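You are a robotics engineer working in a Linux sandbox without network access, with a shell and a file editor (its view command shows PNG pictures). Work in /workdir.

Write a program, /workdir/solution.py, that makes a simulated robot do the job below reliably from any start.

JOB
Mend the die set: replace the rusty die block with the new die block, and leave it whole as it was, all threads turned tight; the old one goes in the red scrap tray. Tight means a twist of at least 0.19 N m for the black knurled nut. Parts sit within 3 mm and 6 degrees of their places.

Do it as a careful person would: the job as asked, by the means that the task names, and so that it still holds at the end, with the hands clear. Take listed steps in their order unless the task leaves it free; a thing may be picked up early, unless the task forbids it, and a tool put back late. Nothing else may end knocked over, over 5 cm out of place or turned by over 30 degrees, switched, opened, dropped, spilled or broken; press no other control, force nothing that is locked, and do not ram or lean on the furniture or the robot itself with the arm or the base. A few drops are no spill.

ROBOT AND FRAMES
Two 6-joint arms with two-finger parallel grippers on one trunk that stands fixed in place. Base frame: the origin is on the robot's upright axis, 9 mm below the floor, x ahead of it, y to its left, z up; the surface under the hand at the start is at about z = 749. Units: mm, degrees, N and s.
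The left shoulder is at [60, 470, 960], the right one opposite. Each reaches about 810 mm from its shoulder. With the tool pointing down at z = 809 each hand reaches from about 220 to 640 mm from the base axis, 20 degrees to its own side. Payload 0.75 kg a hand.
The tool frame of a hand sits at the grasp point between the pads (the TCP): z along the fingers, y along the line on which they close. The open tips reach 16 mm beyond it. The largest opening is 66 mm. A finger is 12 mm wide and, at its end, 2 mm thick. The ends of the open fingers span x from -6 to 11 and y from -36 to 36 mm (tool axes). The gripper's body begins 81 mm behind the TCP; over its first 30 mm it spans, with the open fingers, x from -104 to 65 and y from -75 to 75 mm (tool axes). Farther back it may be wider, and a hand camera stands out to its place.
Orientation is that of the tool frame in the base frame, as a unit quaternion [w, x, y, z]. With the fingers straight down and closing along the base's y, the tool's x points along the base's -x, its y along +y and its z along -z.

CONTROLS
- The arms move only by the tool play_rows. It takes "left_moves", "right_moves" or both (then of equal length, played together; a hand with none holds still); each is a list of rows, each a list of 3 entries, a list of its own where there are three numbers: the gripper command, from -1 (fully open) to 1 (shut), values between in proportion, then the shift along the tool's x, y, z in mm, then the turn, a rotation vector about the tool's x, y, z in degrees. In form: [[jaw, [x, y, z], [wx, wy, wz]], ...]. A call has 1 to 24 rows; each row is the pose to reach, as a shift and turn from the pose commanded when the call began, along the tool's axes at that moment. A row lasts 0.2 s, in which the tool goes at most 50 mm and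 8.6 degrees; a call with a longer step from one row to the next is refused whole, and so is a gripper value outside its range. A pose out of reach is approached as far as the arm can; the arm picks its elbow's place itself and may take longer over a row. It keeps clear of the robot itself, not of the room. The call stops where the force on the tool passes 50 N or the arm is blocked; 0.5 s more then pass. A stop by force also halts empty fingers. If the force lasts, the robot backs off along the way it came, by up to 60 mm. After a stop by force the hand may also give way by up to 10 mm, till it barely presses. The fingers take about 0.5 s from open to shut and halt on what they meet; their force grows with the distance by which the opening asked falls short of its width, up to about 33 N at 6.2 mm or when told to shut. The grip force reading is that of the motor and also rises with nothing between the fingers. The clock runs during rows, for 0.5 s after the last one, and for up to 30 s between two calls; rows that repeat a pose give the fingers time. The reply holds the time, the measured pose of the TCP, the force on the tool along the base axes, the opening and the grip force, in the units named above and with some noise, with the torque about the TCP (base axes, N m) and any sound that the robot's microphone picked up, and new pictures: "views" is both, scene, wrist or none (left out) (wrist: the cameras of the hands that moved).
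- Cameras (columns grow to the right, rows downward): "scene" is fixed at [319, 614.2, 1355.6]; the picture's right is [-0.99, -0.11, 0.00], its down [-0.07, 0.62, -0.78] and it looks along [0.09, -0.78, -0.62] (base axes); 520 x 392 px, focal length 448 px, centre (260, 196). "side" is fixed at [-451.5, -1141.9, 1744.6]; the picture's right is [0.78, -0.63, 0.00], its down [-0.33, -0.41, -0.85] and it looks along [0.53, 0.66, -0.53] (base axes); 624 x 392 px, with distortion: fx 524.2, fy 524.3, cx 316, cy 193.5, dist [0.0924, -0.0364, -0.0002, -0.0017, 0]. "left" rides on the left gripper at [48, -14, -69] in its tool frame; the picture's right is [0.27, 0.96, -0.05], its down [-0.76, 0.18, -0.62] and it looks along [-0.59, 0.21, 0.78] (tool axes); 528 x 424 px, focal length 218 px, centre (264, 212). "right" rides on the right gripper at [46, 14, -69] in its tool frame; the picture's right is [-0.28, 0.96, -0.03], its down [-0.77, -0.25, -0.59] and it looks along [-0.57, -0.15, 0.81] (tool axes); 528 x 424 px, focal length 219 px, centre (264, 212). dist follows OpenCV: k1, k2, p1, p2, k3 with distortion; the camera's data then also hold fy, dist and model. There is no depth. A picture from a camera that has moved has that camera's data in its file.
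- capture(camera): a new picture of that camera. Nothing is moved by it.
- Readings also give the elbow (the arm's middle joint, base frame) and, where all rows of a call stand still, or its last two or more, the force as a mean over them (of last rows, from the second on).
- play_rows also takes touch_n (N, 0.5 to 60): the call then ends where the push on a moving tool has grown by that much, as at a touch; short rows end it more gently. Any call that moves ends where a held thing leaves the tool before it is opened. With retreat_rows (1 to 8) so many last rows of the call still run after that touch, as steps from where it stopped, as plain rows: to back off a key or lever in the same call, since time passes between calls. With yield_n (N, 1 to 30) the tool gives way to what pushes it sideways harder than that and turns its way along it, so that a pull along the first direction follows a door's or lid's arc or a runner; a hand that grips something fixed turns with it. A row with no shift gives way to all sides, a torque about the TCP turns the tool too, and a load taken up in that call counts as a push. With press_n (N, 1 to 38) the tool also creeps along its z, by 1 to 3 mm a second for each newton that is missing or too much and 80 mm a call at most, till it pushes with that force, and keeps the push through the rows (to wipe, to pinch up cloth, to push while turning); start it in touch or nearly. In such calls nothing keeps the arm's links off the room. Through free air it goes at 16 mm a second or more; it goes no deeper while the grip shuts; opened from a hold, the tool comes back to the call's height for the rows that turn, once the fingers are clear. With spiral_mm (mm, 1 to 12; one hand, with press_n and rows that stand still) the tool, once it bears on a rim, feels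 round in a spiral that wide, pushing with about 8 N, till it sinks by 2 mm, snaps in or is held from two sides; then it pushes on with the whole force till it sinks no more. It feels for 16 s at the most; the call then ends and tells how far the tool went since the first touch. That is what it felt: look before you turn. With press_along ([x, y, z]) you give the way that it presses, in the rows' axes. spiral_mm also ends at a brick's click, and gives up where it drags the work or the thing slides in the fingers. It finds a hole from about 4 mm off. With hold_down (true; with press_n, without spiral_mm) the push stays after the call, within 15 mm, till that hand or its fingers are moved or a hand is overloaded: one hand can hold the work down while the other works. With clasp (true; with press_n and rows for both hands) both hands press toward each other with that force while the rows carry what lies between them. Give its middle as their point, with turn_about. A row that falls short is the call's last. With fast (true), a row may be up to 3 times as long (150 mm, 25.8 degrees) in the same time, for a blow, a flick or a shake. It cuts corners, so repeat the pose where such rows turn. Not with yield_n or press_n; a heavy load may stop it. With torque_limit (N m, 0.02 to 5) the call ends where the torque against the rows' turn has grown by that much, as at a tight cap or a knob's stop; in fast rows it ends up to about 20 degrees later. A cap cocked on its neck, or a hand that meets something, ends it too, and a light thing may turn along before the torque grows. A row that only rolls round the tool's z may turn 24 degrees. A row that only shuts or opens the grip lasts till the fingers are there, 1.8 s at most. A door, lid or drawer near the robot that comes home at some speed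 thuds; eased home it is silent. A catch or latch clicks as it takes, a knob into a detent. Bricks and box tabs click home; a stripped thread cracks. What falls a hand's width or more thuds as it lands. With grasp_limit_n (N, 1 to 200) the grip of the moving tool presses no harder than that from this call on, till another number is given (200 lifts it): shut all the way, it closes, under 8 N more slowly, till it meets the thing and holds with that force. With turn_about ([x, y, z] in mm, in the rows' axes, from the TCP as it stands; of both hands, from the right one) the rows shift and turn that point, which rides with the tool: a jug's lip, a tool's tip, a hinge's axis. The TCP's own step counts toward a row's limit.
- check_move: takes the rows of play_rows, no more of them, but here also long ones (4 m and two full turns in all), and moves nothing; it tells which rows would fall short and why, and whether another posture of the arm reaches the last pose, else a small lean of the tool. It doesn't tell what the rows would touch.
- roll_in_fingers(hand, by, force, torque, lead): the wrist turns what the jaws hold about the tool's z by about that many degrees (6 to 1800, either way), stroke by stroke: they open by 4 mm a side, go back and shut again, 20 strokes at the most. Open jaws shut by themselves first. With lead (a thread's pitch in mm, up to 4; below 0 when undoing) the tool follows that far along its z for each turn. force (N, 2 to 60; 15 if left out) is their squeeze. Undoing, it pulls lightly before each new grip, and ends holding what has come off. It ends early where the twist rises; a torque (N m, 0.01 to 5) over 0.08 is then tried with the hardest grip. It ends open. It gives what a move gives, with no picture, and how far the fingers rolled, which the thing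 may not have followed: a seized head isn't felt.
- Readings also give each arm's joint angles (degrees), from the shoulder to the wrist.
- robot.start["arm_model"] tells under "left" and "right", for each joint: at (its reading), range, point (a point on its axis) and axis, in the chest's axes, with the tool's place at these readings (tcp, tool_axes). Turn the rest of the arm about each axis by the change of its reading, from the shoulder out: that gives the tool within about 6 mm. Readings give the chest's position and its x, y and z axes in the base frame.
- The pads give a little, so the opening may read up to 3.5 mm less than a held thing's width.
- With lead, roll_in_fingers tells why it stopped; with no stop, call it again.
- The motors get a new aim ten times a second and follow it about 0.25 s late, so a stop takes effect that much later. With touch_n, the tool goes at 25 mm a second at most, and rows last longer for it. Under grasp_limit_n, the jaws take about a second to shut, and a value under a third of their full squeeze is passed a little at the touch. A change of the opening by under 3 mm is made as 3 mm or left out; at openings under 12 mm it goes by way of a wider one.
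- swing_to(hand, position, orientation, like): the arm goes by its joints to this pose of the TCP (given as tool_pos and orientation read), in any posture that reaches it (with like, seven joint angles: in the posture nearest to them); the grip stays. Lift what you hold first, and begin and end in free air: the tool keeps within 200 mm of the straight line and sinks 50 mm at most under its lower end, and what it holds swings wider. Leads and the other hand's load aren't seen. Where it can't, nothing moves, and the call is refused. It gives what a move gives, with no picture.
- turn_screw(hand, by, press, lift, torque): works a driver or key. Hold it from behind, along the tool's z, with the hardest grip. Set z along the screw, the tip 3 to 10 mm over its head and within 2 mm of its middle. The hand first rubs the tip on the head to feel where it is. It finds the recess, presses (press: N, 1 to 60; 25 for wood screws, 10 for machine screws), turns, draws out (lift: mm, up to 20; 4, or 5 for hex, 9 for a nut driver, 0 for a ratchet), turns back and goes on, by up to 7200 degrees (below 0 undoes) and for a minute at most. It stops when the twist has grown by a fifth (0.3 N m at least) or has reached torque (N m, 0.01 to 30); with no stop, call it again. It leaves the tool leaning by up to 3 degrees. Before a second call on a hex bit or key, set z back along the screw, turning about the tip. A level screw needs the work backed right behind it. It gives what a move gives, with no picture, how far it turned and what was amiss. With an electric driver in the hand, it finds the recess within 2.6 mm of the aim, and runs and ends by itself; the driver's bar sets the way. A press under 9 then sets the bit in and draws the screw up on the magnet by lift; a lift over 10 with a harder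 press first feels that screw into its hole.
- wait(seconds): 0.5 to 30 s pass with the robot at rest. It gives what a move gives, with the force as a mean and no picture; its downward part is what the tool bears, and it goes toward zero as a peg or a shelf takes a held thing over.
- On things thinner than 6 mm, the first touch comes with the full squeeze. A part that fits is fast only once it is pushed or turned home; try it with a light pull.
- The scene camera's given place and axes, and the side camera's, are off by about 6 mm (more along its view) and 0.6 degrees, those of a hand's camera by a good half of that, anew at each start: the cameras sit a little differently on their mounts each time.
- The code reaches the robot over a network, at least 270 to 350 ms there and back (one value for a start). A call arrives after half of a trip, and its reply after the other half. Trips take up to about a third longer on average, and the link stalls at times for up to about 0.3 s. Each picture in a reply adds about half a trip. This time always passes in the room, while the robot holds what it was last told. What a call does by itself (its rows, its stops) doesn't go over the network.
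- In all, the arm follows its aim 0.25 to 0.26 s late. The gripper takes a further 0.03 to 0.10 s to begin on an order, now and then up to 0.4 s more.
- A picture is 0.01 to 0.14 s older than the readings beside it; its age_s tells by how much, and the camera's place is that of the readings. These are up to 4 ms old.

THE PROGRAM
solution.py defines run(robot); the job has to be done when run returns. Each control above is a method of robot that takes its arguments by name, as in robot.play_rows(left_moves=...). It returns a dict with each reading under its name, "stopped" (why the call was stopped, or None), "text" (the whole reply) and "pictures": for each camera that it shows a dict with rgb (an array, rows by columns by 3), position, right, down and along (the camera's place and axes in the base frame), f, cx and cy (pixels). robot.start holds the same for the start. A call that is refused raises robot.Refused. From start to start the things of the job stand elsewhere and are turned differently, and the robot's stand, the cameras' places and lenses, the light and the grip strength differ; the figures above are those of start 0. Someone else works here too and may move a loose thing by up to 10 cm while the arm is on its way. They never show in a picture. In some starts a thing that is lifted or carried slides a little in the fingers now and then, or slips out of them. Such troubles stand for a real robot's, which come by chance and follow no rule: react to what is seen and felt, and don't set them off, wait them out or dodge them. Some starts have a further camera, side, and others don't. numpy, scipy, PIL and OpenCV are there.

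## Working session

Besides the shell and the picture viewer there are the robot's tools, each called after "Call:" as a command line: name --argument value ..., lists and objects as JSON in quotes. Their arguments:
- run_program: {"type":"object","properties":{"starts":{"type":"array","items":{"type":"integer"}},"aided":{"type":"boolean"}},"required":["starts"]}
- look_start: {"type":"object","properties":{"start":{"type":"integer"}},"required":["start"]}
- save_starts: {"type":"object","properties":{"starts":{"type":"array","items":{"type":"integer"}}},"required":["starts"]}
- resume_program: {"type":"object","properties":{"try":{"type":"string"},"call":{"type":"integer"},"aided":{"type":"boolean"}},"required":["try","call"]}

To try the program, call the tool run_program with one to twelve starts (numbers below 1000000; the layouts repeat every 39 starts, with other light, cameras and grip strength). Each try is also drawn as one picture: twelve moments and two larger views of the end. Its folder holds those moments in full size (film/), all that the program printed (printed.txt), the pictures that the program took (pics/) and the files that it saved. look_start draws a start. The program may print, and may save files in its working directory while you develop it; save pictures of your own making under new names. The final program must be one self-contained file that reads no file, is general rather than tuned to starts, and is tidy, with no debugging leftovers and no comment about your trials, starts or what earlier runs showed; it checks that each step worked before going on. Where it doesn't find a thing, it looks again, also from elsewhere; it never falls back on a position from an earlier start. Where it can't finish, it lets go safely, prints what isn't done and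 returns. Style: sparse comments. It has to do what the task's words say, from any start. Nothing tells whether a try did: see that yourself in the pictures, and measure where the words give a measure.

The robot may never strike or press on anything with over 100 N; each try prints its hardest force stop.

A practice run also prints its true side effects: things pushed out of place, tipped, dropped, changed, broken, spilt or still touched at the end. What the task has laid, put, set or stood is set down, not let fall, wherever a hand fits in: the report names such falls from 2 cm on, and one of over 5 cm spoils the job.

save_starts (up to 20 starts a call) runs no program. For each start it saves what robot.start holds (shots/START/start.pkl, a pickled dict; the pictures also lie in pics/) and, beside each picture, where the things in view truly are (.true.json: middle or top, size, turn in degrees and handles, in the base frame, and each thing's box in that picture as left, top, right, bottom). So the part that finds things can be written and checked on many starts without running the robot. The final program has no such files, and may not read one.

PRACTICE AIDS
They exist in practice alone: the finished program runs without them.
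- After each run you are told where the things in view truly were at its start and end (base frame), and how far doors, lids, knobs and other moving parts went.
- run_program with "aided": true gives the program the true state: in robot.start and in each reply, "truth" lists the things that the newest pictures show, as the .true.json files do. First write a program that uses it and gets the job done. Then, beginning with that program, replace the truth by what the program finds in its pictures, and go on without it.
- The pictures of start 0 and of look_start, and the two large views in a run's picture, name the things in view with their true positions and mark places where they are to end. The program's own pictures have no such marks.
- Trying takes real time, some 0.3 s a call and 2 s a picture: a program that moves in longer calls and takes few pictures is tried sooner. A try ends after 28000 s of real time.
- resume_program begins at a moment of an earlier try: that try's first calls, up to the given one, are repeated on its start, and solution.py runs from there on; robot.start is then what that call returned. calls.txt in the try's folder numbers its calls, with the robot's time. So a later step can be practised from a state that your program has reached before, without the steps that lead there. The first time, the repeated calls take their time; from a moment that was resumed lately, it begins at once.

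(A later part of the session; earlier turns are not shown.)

```bash
cd /workdir && wc -l dev/*.py && cat dev/p6_job.py
```

```text
    10 dev/build.py
    47 dev/bundle.py
    10 dev/common.py
     4 dev/crop.py
    59 dev/dbg.py
     6 dev/ed.py
    13 dev/enters.py
    26 dev/exp.py
    62 dev/fingerfit.py
    66 dev/freefit.py
    53 dev/geo.py
    36 dev/held.py
    35 dev/kin.py
    12 dev/lst.py
    15 dev/mont.py
   143 dev/p1_geom.py
    92 dev/p2_parts.py
   401 dev/p3_vision.py
   236 dev/p4_hand.py
   152 dev/p5_plan.py
   777 dev/p6_job.py
    17 dev/plan_draw.py
    29 dev/rect.py
     3 dev/stub.py
    19 dev/summ.py
    26 dev/t_cal.py
    13 dev/t_det.py
    32 dev/t_held.py
    21 dev/t_map.py
    44 dev/t_pin.py
    13 dev/t_plan.py
    28 dev/t_survey.py
  2500 total
# ---------------------------------------------------------------- handling

DOWN = np.diag([-1.0, 1.0, -1.0])
PAD_X = 4.0
TRAVEL_HEIGHT = 110.0
SEATED = [0.25, 0.25, 0.2, 0.3, 0.1, 0.2]
ON_STUD = [0.2, 0.2, 0.6, 0.2, 0.2, 0.1]
ON_TABLE = [3, 3, 0.2, 0.2, 0.2, 2]
PUSHED = np.array([1.5, 1.5, 0, 0, 0, 0.7])
SLID = np.array([0.4, 0.02, 0.5, 0.05, 0.6, 0.03])
NOWHERE = frame([0, 0, 1e4])
LOOKOUTS = ((420, -180), (290, -180), (420, -420), (290, -420), (380, 20), (530, -300), (380, -620))


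def tool(point, yaw, lean=0.0, pad=PAD_X):
    """The tool with its fingertips at the point and its camera looking toward yaw, leaning back from there."""
    return frame(point, rot_z(yaw) @ DOWN @ rot_y(-lean)) @ frame([-pad, 0, -TIP_Z])


def level(T):
    return frame(T[:3, 3], rot_z(heading(T[:, 0])))


def root(part):
    return root(part.parent) if isinstance(part.parent, Part) else part


class Bench:
    """Looking at, taking, carrying and fitting the parts."""

    def __init__(self, robot):
        self.world = world = World()
        self.left, self.right = Hand(robot, "left", world), Hand(robot, "right", world)
        self.sole, self.retainer, self.tray = make_sole(), make_retainer(), make_tray()
        self.old = make_block("rusty die block", BROWNS, RUST, False)
        self.new = make_block("new die block", GREYS, STEEL, True)
        self.nuts, self.pins = [make_nut() for _ in STUDS], [make_pin() for _ in PINS]
        self.searches, self.lying_anyhow = Counter(), {self.new}
        for part in (self.sole, self.new, self.tray):
            world.put(part, None, NOWHERE, ON_TABLE)
        world.put(self.retainer, self.sole, frame([0, 0, RETAINER_SEAT]), SEATED)
        for nut, x in zip(self.nuts, STUDS):
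            world.put(nut, self.sole, frame([x, 0, NUT_SEAT + 0.5]), ON_STUD)
        self.hand, self.calibrated, self.views = None, [], []

    def outward(self, point):
        return heading(point - self.hand.shoulder)

    def on_table(self, place):
        return frame([*place[:2], self.world.table], rot_z(place[2]))

    def across(self, pose):
        """The heading square to a part that leads away from the shoulder."""
        outward = self.outward(pose[:3, 3])
        return outward + wrap(heading(pose[:, 1]) - outward, 180)

    def go(self, goal, speed):
        hand = self.hand
        for pace in (speed, 50, 50):
            if hand.move(goal, pace) and norm(difference(goal, hand.pose())[:3]) < 20:
                return
            DEBUG("SHORT", S.calls, difference(goal, hand.pose()))
        raise Failure(f"the {hand.name} arm is held up")

    def travel(self, goal, speed=180):
        """Go to the goal at a height that clears what is on the table, turning where it is nearer the robot."""
        hand, here = self.hand, self.hand.pose()
        far = difference(goal, here)
        if norm(far[:2]) > 15 or norm(far[3:]) > 10:
            height = self.world.table + TRAVEL_HEIGHT + 15 * hand.holds_bar
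            start, end = (shifted(T, max(height - T[2, 3], 0) * UP) for T in (here, goal))
            stops = [start, end]
            if hand.holds_bar and max(start[0, 3], end[0, 3]) > 460 and abs(far[5]) > 20:
                back = np.array([max(start[0, 3], end[0, 3]) - 450, 0, 0])
                stops.insert(1, shifted(max(stops, key=lambda T: T[0, 3]), -back))
            for stop in stops:
                if min(norm(difference(stop, T)) for T in (hand.pose(), goal)) > 4:
                    self.go(stop, 55 if hand.holds_bar and stop is start else speed)
        self.go(goal, speed)

    def face(self, point, orientation, distance, ahead=20):
        """Point the camera at a spot, leaning out as far as the arm's reach demands."""
        sideways = rot_z(self.outward(point))[:, 1]
        poses = [frame(point, rot(-lean * sideways) @ orientation[:3, :3]) @ frame([-ahead, 0, -distance])
                 for lean in range(0, 50, 3)]
        self.travel(max(poses, key=lambda T: min(self.hand.margin(T), 4)), 220)

    def picture(self):
        self.views.append(self.hand.view())
        return self.views[-1]

    def refit(self, view, part, loose):
        """Fit a part and all on it near its believed place; False if the picture doesn't bear that out."""
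        world = self.world
        before = world.belief.snapshot()
        for factor, share in ((1, 0.45), (7, 0.65)):
            world.belief.loosen(part, factor * loose)
            found = world.fit(view, world.riders(part))
            SHOW(view, part, found)
            along = sum(match.good - share * match.seen for match in found.values())
            across = sum(match.cross_good - 0.4 * match.cross_seen for match in found.values())
            if along >= 0 and across >= -3:
                return True
            world.belief.restore(before)
        DEBUG("LOST", part.name)
        return False

    def look(self, part):
        """Refresh the places of a loose part and of what the hand holds; False if the part isn't there."""
        view = self.picture()
        if self.hand.load is not None:
            self.refit(view, self.hand.load, SLID)
        return self.refit(view, part, PUSHED)

    def track(self, part):
        """Look at a loose part and search for it if it has been moved; True if the hand could stay."""
        there = self.look(part)
        if not there:
            self.search(part)
        return there

    def overlook(self, spot, height=375):
        self.face(np.r_[spot, self.world.table], DOWN, height, -10)
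        return self.picture()

    def search(self, part):
        """Find a loose part from high up, and make sure of it from nearer by."""
        world, known = self.world, self.world.pose(part)
        rest = 12.0 * (part in self.lying_anyhow and not part.round)
        stations = [((x, y if self.hand is self.right else -y), 230 if part.round else 375) for x, y in LOOKOUTS]
        if part.origin is not NOWHERE:
            stations.insert(0, (known[:2, 3], 150 if part.round else 375))
        for spot, height in stations:
            view = self.overlook(spot, height)
            before = world.belief.snapshot()
            if world.find(view, part, [min(spot[0], 400), spot[1]], 210, rest, 0.5):
                hint = level(world.pose(part))
                world.belief.restore(before)
                self.face(hint[:3, 3], rot_z(self.across(hint)) @ DOWN, 80 if part.round else 220)
                if world.find(self.picture(), part, hint[:3, 3], 40 if part.round else 130, rest):
                    if part is not self.sole and world.pose(part)[:3, 0] @ known[:3, 0] < 0:
                        part.origin = part.origin @ frame(R=rot_z(180))
                    self.searches[part] += 1
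                    DEBUG("FOUND", part.name, difference(world.pose(part), known), TRUTH(self.hand, part.name))
                    return
        raise Failure(f"the {part.name} was not found")

    def sits(self, part, parent, origin):
        """Whether the pictures show the part on this seat; if so, that is where it is taken to be."""
        world, base, spread = self.world, root(parent), ON_STUD if part in self.nuts else SEATED
        for turn in (None, 0, 60):
            seat = frame(world.point(parent, origin[:3, 3]), world.pose(parent))
            if turn is not None:
                self.face(seat[:3, 3], rot_z(self.across(seat) + turn) @ DOWN, 75)
            world.put(part, None, shifted(seat, -world.table * UP), ON_TABLE)
            if self.track(base):
                before = world.belief.snapshot()
                world.put(part, parent, origin, spread)
                match = world.fit(self.views[-1], [part])[part]
                DEBUG("SITS", part.name, turn, match.good, match.seen, world.has_colour(self.views[-1], part), world.belief[part])
                if match.good > 0.5 * match.seen + 3 and world.has_colour(self.views[-1], part):
                    return True
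                world.belief.restore(before)
        world.put(part, None, NOWHERE, ON_TABLE)
        return False

    def persist(self, part, action, worked=None):
        """Do an action on a part till it has worked, finding the part again if it gets away."""
        world, source = self.world, (part.parent, part.origin)
        for _ in range(4):
            try:
                action()
                if worked is None:
                    return
            except Dropped as trouble:
                print(trouble)
                DEBUG("DROPPED", S.calls, self.hand.pose()[:3, 3])
                self.let_go(FULL_GAP)
            last = level(world.pose(part))
            if worked and worked():
                return
            if source[0] is None or not self.sits(part, *source):
                world.put(part, None, frame([*last[:2, 3], 0], last), ON_TABLE)
                self.lying_anyhow.add(part)
                self.search(part)
        raise Failure(f"the {part.name} kept getting away")

    def use(self, hand):
        """Work with this hand from now on; the first time, gauge its arm on the die set."""
        world = self.world
        if hand is not self.hand:
            self.hand = self.left if hand is self.right else self.right
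            self.stand_clear()
            self.hand = hand
        if hand not in self.calibrated:
            known = world.pose(self.sole)
            self.search(self.sole)
            for distance, turn in ((100, 70), (80, -60)):
                across = self.across(world.pose(self.sole))
                self.face(world.point(self.sole, NUT_SEAT * UP), rot_z(across + turn) @ DOWN, distance)
                self.track(self.sole)
            miss = difference(known, world.pose(self.sole))[[0, 1, 5]]
            if self.calibrated and norm(miss * [1, 1, 8]) < 40:
                world.belief.observe(self.sole, [0, 1, 5], miss, [2, 2, 0.5])
            self.calibrated.append(hand)

    def stand_clear(self):
        self.travel(frame([330, 0.9 * self.hand.shoulder[1], self.world.table + 300], DOWN), 220)

    def bar_grasp(self, height, *stations, hand=None, offsets=(0,), heavy=False):
        """The grasp of a bar, in its own frame, with which the arm reaches one pose of each station, and its merit."""
        hand, options = hand or self.hand, []
        for x in offsets:
            for yaw in (0, 180):
                for lean in range(0, 31, 5):
                    grasp = tool([x * self.world.scale, 0, height * self.world.scale + lean / 12], yaw, lean)
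                    margin = min(max(hand.margin(T @ grasp) for T in poses) for poses in stations)
                    roll = abs(hand.solve(stations[-1][0] @ grasp)[5])
                    strain = heavy * sum(min(hand.overreach(T @ grasp) for T in poses) for poses in stations)
                    options.append((min(margin, 6) + 3 * min(margin - 1, 0) - strain / 12
                                    - lean / 20 - abs(x) / 60 - roll / 300, grasp))
        return max(options, key=lambda option: option[0])

    def approach(self, part, grasp, opening, hover=40):
        """Bring the open fingers over the part, following it if it has been moved."""
        self.hand.opening = opening
        for _ in range(4):
            self.travel(shifted(grasp(), hover * UP))
            if self.track(root(part)) and norm(difference(shifted(grasp(), hover * UP), self.hand.pose())) < 8:
                return
        raise Failure(f"the hand did not get over the {part.name}")

    def spans(self, part):
        return abs(self.hand.gap + 1.5 - self.world.scale * part.size[1]) < 3

    def settle(self, goal):
        """Bring the fingertips to the goal as nearly as friction allows; False if they stay at another height."""
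        hand = self.hand
        for _ in range(3):
            for moves in range(4):
                miss = difference(goal, hand.pose())
                if moves > 1 and miss[2] < -9:
                    return False
                if norm(miss[:2]) > 3 or abs(miss[2]) > 1.5 or norm(miss[3:5]) > 1.2:
                    hand.move(goal, 45)
            hand.aim(goal, tolerance=0.14)
            if abs(difference(goal, hand.pose())[2]) < 2.6:
                return True
        return False

    def take(self, part, grasp, opening, hover=40):
        hand = self.hand
        for _ in range(4):
            self.approach(part, grasp, opening, hover)
            goal = grasp()
            if self.settle(goal):
                hand.grip(0)
                DEBUG("take", part.name, difference(hand.pose(), goal), hand.gap)
                if self.spans(part):
                    return
                hand.grip(opening)
            DEBUG("RETAKE", difference(hand.pose(), goal))
        raise Failure(f"the fingers did not get hold of the {part.name}")

    def carry(self, part):
        """From now on the part rides in the fingers, which have squared it up."""
        hand, world = self.hand, self.world
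        held = inv(hand.pose()) @ world.pose(part)
        up = unit(held[:3, 2] * [1, 0, 1])
        side = np.array([0, 1.0 if part.round else np.sign(held[1, 1]), 0])
        world.put(part, hand, frame(held[:3, 3] * [1, 0, 1], np.c_[np.cross(side, up), side, up]),
                  [0.5, 0.15, 0.7, 0.5, 0.7, 0.4])
        hand.bear(part)

    def lift(self, part, height):
        """Raise the part along its own upright, drawing it nearer if the shoulder is too weak."""
        hand = self.hand
        self.carry(part)
        up, top = self.world.pose(part)[:3, 2], hand.pose()[2, 3] + height
        for _ in range(5):
            start = hand.pose()
            hand.move(shifted(start, 22 * up), 40)
            if hand.pose()[2, 3] < start[2, 3] + 8:
                hand.move(shifted(start, 32 * up), 40)
            if hand.pose()[2, 3] > start[2, 3] + 8:
                if hand.pose()[2, 3] < top - 4:
                    self.go(shifted(start, (top - start[2, 3]) * up), 40)
                return
            DEBUG("WEAK", hand.overreach(start))
            hand.move(shifted(start, -20 * rot_z(self.outward(start[:3, 3]))[:, 0]), 30, learn=False)
        raise Failure(f"the {part.name} could not be lifted")

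    def placing(self, pose):
        """The tool's pose at which the held part has this pose."""
        return pose @ inv(self.world.pose(self.hand.load)) @ self.hand.pose()
< truncated lines 329-480 >
....values()) < tolerance:
                return
            offsets = [x for x in misses if not attempt or misses[x] > 0.4 * max(misses.values())]
            grasps = {hand: self.bar_grasp(RETAINER_SEAT - 4, [there], [here], hand=hand, offsets=offsets)
                      for hand in (self.left, self.right)}
            hand = max(grasps, key=lambda hand: grasps[hand][0] + (hand is self.hand))
            merit, grasp = grasps[hand]
            if merit < -12:
                return
            self.use(hand)
            self.take(self.retainer, lambda: world.pose(self.sole) @ grasp, 50)
            self.drag(self.sole, there)
            self.let_go(50, 60)
            self.track(self.sole)
            tolerance = max(tolerance, 12)

    def nut_grasp(self, nut, roll):
        point = self.world.point(nut, 4.4 * UP)
        return tool(point, self.outward(point) - roll, pad=NUT_PIVOT[0])

    def rubs(self, margin):
        """Whether the fingertips are down on the retainer, or within this margin of it."""
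        return self.hand.pose()[2, 3] - TIP_Z < self.world.point(self.sole, NUT_SEAT * UP)[2] + margin

    def is_loose(self):
        """Whether what the fingers hold follows a light pull."""
        hand, height = self.hand, self.hand.pose()[2, 3]
        for pull in (6, 9):
            hand.follow([hand.joints], push=hand.bearing(-pull), learn=False)
            rise = hand.pose()[2, 3] - height
            DEBUG("  rise", round(rise, 1), hand.force[2], hand.gap)
            if not 0.5 < rise < 2.2:
                break
        hand.relax()
        return rise > 2.2

    def regrip(self, nut, roll, travel):
        """Bring the fingers round a nut that has moved so far up its stud, and shut them for the next stroke."""
        hand, world = self.hand, self.world
        nut.origin[2, 3] = np.clip(nut.origin[2, 3] + travel, NUT_SEAT, STUD_TOP)
        world.belief.loosen(nut, [0, 0, 0.3, 0, 0, 0])
        hand.grip(42)
        if self.rubs(1.5):
            DEBUG("LOW")
            self.settle(shifted(hand.pose(), 8 * UP))
        hand.roll(roll, NUT_PIVOT)
        if self.look(self.sole) and self.settle(self.nut_grasp(nut, roll)):
            hand.grip(0)
        if not self.spans(nut):
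            hand.grip(44)
            self.take(nut, lambda: self.nut_grasp(nut, roll), 44, 30)

    def unscrew(self, nut):
        self.take(nut, lambda: self.nut_grasp(nut, STROKE), 44, 30)
        for _ in range(16):
            self.hand.roll(-STROKE, NUT_PIVOT)
            if self.spans(nut) and self.is_loose() and self.spans(nut):
                return
            self.regrip(nut, STROKE, 0.8)
        raise Failure("a nut would not come off")

    def park_nut(self, nut):
        if nut.parent is self.sole:
            self.unscrew(nut)
        else:
            self.take(nut, lambda: self.nut_grasp(nut, 0), 44)
        self.lift(nut, 15)
        self.set_down(self.parking[nut])

    def take_off(self, bar, height, rise):
        world, place = self.world, self.parking[bar]
        ends = [self.on_table(place + [0, 0, turn]) for turn in (0, 180)]
        self.take(bar, lambda: world.pose(bar) @ self.bar_grasp(
            height, ends, [world.pose(bar)], heavy=bar is self.old)[1], 46)
        self.lift(bar, rise)
        self.look(self.sole)
        self.set_down(place)

    def take_apart(self):
        for nut in self.nuts:
            self.persist(nut, lambda: self.park_nut(nut))
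        CHECK(self, "nuts")
        self.persist(self.retainer, lambda: self.take_off(self.retainer, 1.0, 25))
        self.world.put(self.old, self.sole, frame([0, 0, SOLE_TOP]), SEATED)
        for pin, x in zip(self.pins, PINS):
            self.world.put(pin, self.old, frame([x, 0, BLOCK_HEIGHT]), SEATED)
        self.persist(self.old, lambda: self.take_off(self.old, 3, 60))

    def slot_depth(self, view):
        """How strongly a line shows along the middle of the new block's side that faces the camera."""
        T = self.world.to_camera(view, self.new)
        z, x = np.meshgrid(np.arange(3, 12.1, 0.5), np.arange(-100, 100, 0.5), indexing="ij")
        pixels = view.pixels(apply(T, np.stack([x, np.full_like(x, 11 * np.sign(inv(T)[1, 3])), z], -1)))
        side = cv2.remap(np.float32(view.rgb).mean(2), np.float32(pixels), None, cv2.INTER_CUBIC)
        side = np.log(cv2.blur(side, (13, 1))[:, view.shows(pixels[-1])] + 10)
        below, above = side[:-12] - side[6:-6], side[12:] - side[6:-6]
        line = np.minimum(abs(below), abs(above)) * (below * above > 0)
        return np.percentile(line, 40, axis=1).max() if line.size else 0.0

    def read_new_block(self):
        """Set the new block's frame so that its slotted side is the one meant to face the label."""
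        world, new, depths = self.world, self.new, []
        for _ in range(5):
            pose = world.pose(new)
            away = np.sign(np.cos(np.radians(heading(pose[:, 1]) - self.across(pose))))
            self.face(world.point(new, BLOCK_HEIGHT * UP), pose @ tool(UP, 90 * away, 14 + 14 * len(depths)), 70, 0)
            if not self.track(new):
                depths = []
                continue
            depths.append(self.slot_depth(self.views[-1]))
            if len(depths) == 2:
                if (min(depths) > 0.015) != (away > 0):
                    new.origin = new.origin @ frame(R=rot_z(180))
                DEBUG("slot", np.round(depths, 3), as_place(world.pose(new)))
                return
        raise Failure("the slot of the new die block could not be seen")

    def mount_new_block(self):
        world, new = self.world, self.new

        def seat():
            return world.seat(self.sole, 0, SOLE_TOP)

        for _ in range(3):
            self.read_new_block()
            searches = self.searches[new]
            self.take(new, lambda: world.pose(new) @ self.bar_grasp(3.5, [world.pose(new)], [seat()], heavy=True)[1], 40)
            if self.searches[new] == searches:
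                self.lift(new, 30)
                self.fit_on(seat, [STUD_TOP - SOLE_TOP, RETAINER_SEAT - SOLE_TOP])
                return self.let_go(40, 60)
            self.let_go(40)
        raise Failure("the new die block would not stay in its place")

    def fit_new_block(self):
        self.persist(self.new, self.mount_new_block, lambda: self.sits(self.new, self.sole, frame([0, 0, SOLE_TOP])))

    def move_pin(self, pin, x):
        world, hand = self.world, self.hand

        def grasp(point, lean):
            return tool(point + (3 + lean / 12) * UP, self.outward(point), lean)

        def seat():
            point = world.point(self.new, [x, 0, BLOCK_HEIGHT])
            return frame(point, rot_z(self.outward(point)))

        def take():
            ends = world.pose(pin)[:3, 3], seat()[:3, 3]
            lean = max(range(0, 25, 4), key=lambda lean: min(6, *(hand.margin(grasp(end, lean)) for end in ends)))
            return grasp(ends[0], lean)

        self.take(pin, take, 30)
        self.lift(pin, 22)
        self.fit_on(seat, [PIN_SHANK], -PIN_SHANK)
        self.let_go(30)

    def move_pins(self):
        same_way = np.sign(self.world.pose(self.old)[:3, 0] @ self.world.pose(self.new)[:3, 0])
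        for pin, x in zip(self.pins, same_way * np.array(PINS)):
            self.persist(pin, lambda: self.move_pin(pin, x), lambda: self.sits(pin, self.new, frame([x, 0, BLOCK_HEIGHT])))

    def mount_retainer(self):
        world, retainer = self.world, self.retainer
        turns = [frame([0, 0, RETAINER_SEAT], rot_z(turn)) for turn in (0, 180)]

        def seat(turn):
            return world.seat(self.sole, 0, RETAINER_SEAT) @ frame(R=turn)

        self.take(retainer, lambda: world.pose(retainer) @ self.bar_grasp(
            1.5, [seat(turn) for turn in turns], [world.pose(retainer)])[1], 44)
        self.lift(retainer, 30)
        turn = min(turns, key=lambda turn: abs(self.hand.solve(self.placing(seat(turn)))[5]))
        self.fit_on(lambda: seat(turn), [STUD_TOP - RETAINER_SEAT])
        self.let_go(44)

    def fit_retainer(self):
        self.persist(self.retainer, self.mount_retainer,
                     lambda: self.sits(self.retainer, self.sole, frame([0, 0, RETAINER_SEAT])))
        self.retainer.outlines[1:] = stud_tips()

    def start_nut(self, nut, x):
        """Set the nut on its stud and turn it till its thread holds."""
        world, hand = self.world, self.hand

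        def seat():
            point = world.point(self.sole, [x, 0, STUD_TOP])
            return frame(point, rot_z(self.outward(point) + STROKE))

        def point():
            return apply(inv(hand.pose()), world.pose(nut)[:3, 3])

        self.take(nut, lambda: self.nut_grasp(nut, 0), 44)
        self.lift(nut, 20)
        for roll in (0, -50, 50, 0, -90, 90, 0):
            self.hover(lambda: shifted(seat(), 18 * UP) @ frame(R=rot_z(-STROKE - roll)))
            goal = self.line_up(seat, point, look=False)
            self.lower(goal, point(), 4)
            DEBUG("  on", difference(hand.pose(), goal), hand.force)
            hand.roll(STROKE, point(), 14, hand.bearing(3))
            DEBUG("  rolled", hand.pose()[2, 3] - goal[2, 3], hand.moment, TRUTH(hand, "black knurled nut"))
            if not self.is_loose():
                hand.bear(None)
                world.put(nut, self.sole, frame([x, 0, STUD_TOP - 1.5]), ON_STUD)
                return
        raise Failure("a nut would not catch on its thread")

    def twist(self):
        """The torque with which the hand turns a nut home."""
        return -self.hand.moment @ self.hand.forward(self.hand.joints)[:3, 2] - ROLL_FRICTION

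    def tighten(self, twists):
        """Turn on in small steps, bearing down more and more so that the die set stays; True once it is tight."""
        hand = self.hand
        command = np.r_[(hand.joints - hand.sag)[:5], hand.inverse(hand.command)[5]]
        for step in range(7):
            twists.append(self.twist())
            DEBUG("  tight", round(twists[-1], 2), hand.gap, TRUTH(hand, "black knurled nut"), TRUTH(hand, "die set sole"))
            if sum(np.greater(twists, AMPLE_TWIST)) >= 2 or sum(np.greater(twists, ENOUGH_TWIST)) >= 4:
                return True
            command[5] += 5.0
            if (twists[-1] < 0.07 or command[5] > JOINT_HIGH[5]
                    or not hand.play([command + hand.bearing(3 * step)]) or self.rubs(0.8)):
                break
        hand.relax()
        return False

    def run_down(self, nut):
        """Spin the nut down its thread, in short turns once it may come to its seat."""
        hand, turned, twists = self.hand, 0, []
        while turned < 3600:
            if hand.joints[5] > STROKE - 8 or not self.spans(nut) or self.rubs(1.2):
                self.regrip(nut, -STROKE, -0.8)
            angle = 2 * STROKE if turned < 500 else 20
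            hand.roll(min(hand.joints[5] + angle, STROKE), NUT_PIVOT, min(angle / 1.9, 22))
            turned += angle
            if self.twist() < 0.1:
                twists.clear()
            elif self.spans(nut) and not self.rubs(0.8):
                DEBUG("  snug", turned)
                if self.tighten(twists):
                    return self.let_go(44)
        raise Failure("a nut did not come tight")

    def screw_nuts_on(self):
        for nut, x in zip(self.nuts, STUDS):
            self.persist(nut, lambda: self.start_nut(nut, x))
            self.run_down(nut)
            if not self.sits(nut, self.sole, frame([x, 0, NUT_SEAT])):
                raise Failure("a nut is fast but was not seen down on the retainer")

    def in_tray(self):
        ends = apply(inv(self.world.pose(self.tray)), self.world.point(self.old, [[-118, 0, 0], [118, 0, 0]]))
        return (abs(ends) < self.world.scale * np.array([146, 58, 16])).all()

    def make_room(self, bar):
        """Slide the die set away from a bar that lies too close beside it for the fingers."""
        sole = self.world.pose(self.sole)
        along, beside, _ = apply(inv(sole), self.world.pose(bar)[:3, 3])
        if abs(along) < 150 and abs(beside) < 70:
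            self.slide_set(as_place(sole @ frame([0, beside - np.copysign(85, beside), 0])), 1)

    def carry_to_tray(self):
        world, old, tray = self.world, self.old, self.tray
        if self.in_tray():
            return
        self.make_room(old)
        self.use(self.left)
        ends = [world.pose(tray) @ frame(R=rot_z(turn)) for turn in (0, 180)]
        room = self.table.distances([(as_place(world.pose(self.sole)), SOLE_ROOM)])

        def nearer():
            return self.on_table(self.table.take_off(as_place(world.pose(old))[None], room)[0][0])

        self.take(old, lambda: world.pose(old) @ self.bar_grasp(3, ends, [nearer()], [world.pose(old)], heavy=True)[1], 44)
        DEBUG("nearer", difference(nearer(), world.pose(old)))
        if norm(difference(nearer(), world.pose(old))[:2]) > 5:
            self.drag(old, nearer())
        DEBUG("overreach", self.hand.overreach(self.hand.pose()))
        self.lift(old, 30)
        for _ in range(3):
            self.travel(self.resting(as_place(world.pose(tray)), 70), 130)
            if self.track(tray):
                break
        self.set_down(as_place(world.pose(tray)), 40, 4 * world.scale)

    def scrap_old_block(self):
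        self.use(self.left)
        self.search(self.tray)
        self.persist(self.old, self.carry_to_tray, lambda: self.look(self.old) and self.in_tray())

    def put_set_back(self):
        self.slide_set(self.table.home, 20)
        self.stand_clear()
        miss = as_place(self.world.pose(self.sole)) - self.table.home
        if norm(miss[:2]) > 40 or abs(wrap(miss[2])) > 25:
            raise Failure("the die set would not slide back")

    def steps(self):
        return {"find the parts": self.survey,
                "take the die set apart": self.take_apart,
                "fit the new die block": self.fit_new_block,
                "move the punch pins over": self.move_pins,
                "fit the retainer": self.fit_retainer,
                "screw the nuts on": self.screw_nuts_on,
                "put the rusty die block in the scrap tray": self.scrap_old_block,
                "slide the die set back": self.put_set_back}

    def give_up(self):
        """Set down what the hand holds, and take the hand away."""
        hand = self.hand
        with suppress(Failure):
            if hand.load is not None:
                self.set_down(self.free_place(hand.load))
        with suppress(Failure):
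            self.let_go(44)
            self.stand_clear()


def run(robot):
    job = Repair(robot)
    steps = job.steps()
    try:
        for name, step in list(steps.items()):
            step()
            del steps[name]
    except (Failure, robot.Refused) as trouble:
        print(f"Stopped because {trouble}. Not done: {'; '.join(steps)}.")
        job.give_up()
    else:
        print("The die set is mended, and the rusty die block is in the scrap tray.")
```

```bash
cd /workdir && sed -n 325,485p dev/p6_job.py
```

```text
        self.let_go(opening)

    def hover(self, pose):
        """Bring the held part to a pose over the die set, and look at both."""
        for _ in range(3):
            self.travel(self.placing(pose()), 130)
            if self.track(self.sole):
                return
        raise Failure("the die set could not be made out")

    def line_up(self, pose, point, look=True):
        """Hover with the held part just above a pose, aimed at it; gives the tool's goal."""
        hand = self.hand
        for attempt in range(4):
            above = shifted(self.placing(pose()), 4 * UP)
            miss = difference(above, hand.pose())
            if norm(miss[:2]) > 3 or not -3 < miss[2] < 1.5 or norm(miss[3:5]) > 1.0 or abs(miss[5]) > 5:
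                hand.move(above, 30)
            if look and not attempt:
                self.look(self.sole)
        goal = self.placing(pose())
        hand.aim(goal, point())
        DEBUG("  line", difference(goal, hand.pose()), hand.correction(goal, point())[3:])
        return goal

    def lower(self, goal, point, beyond):
        """Go down with the shoulder alone, so that no other joint has to break loose; gives the joints' aim."""
        hand, start = self.hand, self.hand.joints.copy()
        drop = hand.correction(shifted(goal, -beyond * UP), point) * SHOULDER
        hand.follow([start + t * drop for t in np.linspace(0.2, 1, 5)], learn=False)
        return start + drop

    def enter(self, goal, point, depth):
        """Lower the held part onto its opening, rubbing round till it sinks in."""
        hand, pressing = self.hand, self.lower(goal, point, depth + 2)
        circle = [np.array([np.cos(a), np.sin(a), 0, 0, 0, 0.4 * np.sin(a / 2)]) for a in np.arange(22) * np.pi / 3.6]
        wiggles = [hand.correction(nudge(hand.pose(), way), point) * WRIST for way in circle] + [np.zeros(6)]
        for radius in (1.2, 2.0, 2.8, 3.6, None):
            sunk = goal[2, 3] - hand.pose()[2, 3]
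            DEBUG("  enter", round(sunk, 1), hand.force)
            if sunk > depth or radius is None:
                return sunk > depth
            hand.follow([pressing + radius * wiggle for wiggle in wiggles], learn=False)

    def fit_on(self, seat, entries, tip=0.0):
        """Put the held part on its seat; entries are the heights over it at which it must slip into a fit."""
        hand, world, part = self.hand, self.world, self.hand.load

        def point():
            return apply(inv(hand.pose()), world.point(part, tip * UP))

        for _ in range(6):
            self.hover(lambda: shifted(seat(), (entries[0] * world.scale + 14) * UP))
            for height in entries:
                goal = self.line_up(lambda: shifted(seat(), height * world.scale * UP), point)
                if not self.enter(goal, point(), 3.0):
                    break
            else:
                for _ in range(3):
                    hand.move(self.placing(shifted(seat(), -2 * UP)), 25)
                    DEBUG("  seat", difference(hand.pose(), self.placing(seat())), hand.force)
                    if world.pose(part)[2, 3] < seat()[2, 3] + 1.5:
                        return
        raise Failure(f"the {part.name} would not go onto its seat")


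# ---------------------------------------------------------------- the job

STROKE = 150.0
NUT_PIVOT = np.array([2.5, 0, TIP_Z])
ROLL_FRICTION = 0.06  # N m of the torque reading that the wrist's own friction makes up
ENOUGH_TWIST, AMPLE_TWIST = 0.27, 0.36  # N m, where 0.19 is asked for


class Repair(Bench):
    def __init__(self, robot):
        super().__init__(robot)
        self.table, self.parking = None, {}

    def survey(self):
        world = self.world
        self.use(self.right)
        self.overlook(LOOKOUTS[1])
        self.search(self.new)
        self.table = Table(world, self.views, self.sole, self.left, self.right)
        new = world.pose(self.new)
        self.slide_set(self.table.work_place(abs(wrap(heading(new[:, 0]) - self.outward(new[:3, 3]), 180)) < 22), 1)
        self.use(self.right)
        self.face(world.point(self.sole, NUT_SEAT * UP), rot_z(self.across(world.pose(self.sole))) @ DOWN, 100)
        self.track(self.sole)
        places, _ = self.table.arrange(as_place(world.pose(self.sole)))
        self.parking = dict(zip([self.old, self.retainer] + self.nuts, places))
        DEBUG("parking", places, _)

    def free_place(self, part):
        """A place on the table for the part, clear of all the others where they lie now."""
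        world, rooms = self.world, {self.sole: SOLE_ROOM}
        rooms.update({other: NUT_ROOM if other.round else BAR_ROOM for other in [*self.parking, part]})
        taken = [(as_place(world.pose(other)), room) for other, room in rooms.items() if other.parent is None]
        return self.table.parking(rooms[part], taken, False)[0]

    def drag(self, part, there):
        """Slide what the fingers grip over the table."""
        hand, world = self.hand, self.world
        held = inv(hand.pose()) @ world.pose(part)
        goal = there @ inv(held)
        hand.move(goal, 50, learn=False)
        lag = hand.solve(goal) - hand.joints
        hand.follow([hand.solve(goal)], rest=2, push=np.clip(lag * [1, 0, 1, 0, 0, 1], -5, 5), learn=False)
        DEBUG("slid", lag, difference(hand.pose(), goal), hand.force, hand.gap)
        hand.relax()
        moved = level(hand.pose() @ held)
        moved[2, 3] = 0
        world.put(part, None, moved, ON_TABLE)

    def slide_set(self, place, tolerance):
        """Slide the whole die set by its retainer, gripping it where it is far from its place."""
        world = self.world
        for attempt in range(4):
            here, there = world.pose(self.sole), self.on_table(place)
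            misses = {x: norm(apply(there, [x, 0, 0]) - apply(here, [x, 0, 0])) for x in (0, -92, 92)}
            DEBUG("slide", difference(there, here), misses)
            if max(misses.values()) < tolerance:
                return
            offsets = [x for x in misses if not attempt or misses[x] > 0.4 * max(misses.values())]
            grasps = {hand: self.bar_grasp(RETAINER_SEAT - 4, [there], [here], hand=hand, offsets=offsets)
                      for hand in (self.left, self.right)}
            hand = max(grasps, key=lambda hand: grasps[hand][0] + (hand is self.hand))
            merit, grasp = grasps[hand]
            if merit < -12:
                return
            self.use(hand)
            self.take(self.retainer, lambda: world.pose(self.sole) @ grasp, 50)
            self.drag(self.sole, there)
            self.let_go(50, 60)
            self.track(self.sole)
            tolerance = max(tolerance, 12)

    def nut_grasp(self, nut, roll):
        point = self.world.point(nut, 4.4 * UP)
        return tool(point, self.outward(point) - roll, pad=NUT_PIVOT[0])

    def rubs(self, margin):
        """Whether the fingertips are down on the retainer, or within this margin of it."""
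        return self.hand.pose()[2, 3] - TIP_Z < self.world.point(self.sole, NUT_SEAT * UP)[2] + margin

    def is_loose(self):
        """Whether what the fingers hold follows a light pull."""
        hand, height = self.hand, self.hand.pose()[2, 3]
        for pull in (6, 9):
            hand.follow([hand.joints], push=hand.bearing(-pull), learn=False)
            rise = hand.pose()[2, 3] - height
            DEBUG("  rise", round(rise, 1), hand.force[2], hand.gap)
            if not 0.5 < rise < 2.2:
                break
        hand.relax()
        return rise > 2.2

    def regrip(self, nut, roll, travel):
        """Bring the fingers round a nut that has moved so far up its stud, and shut them for the next stroke."""
        hand, world = self.hand, self.world
```

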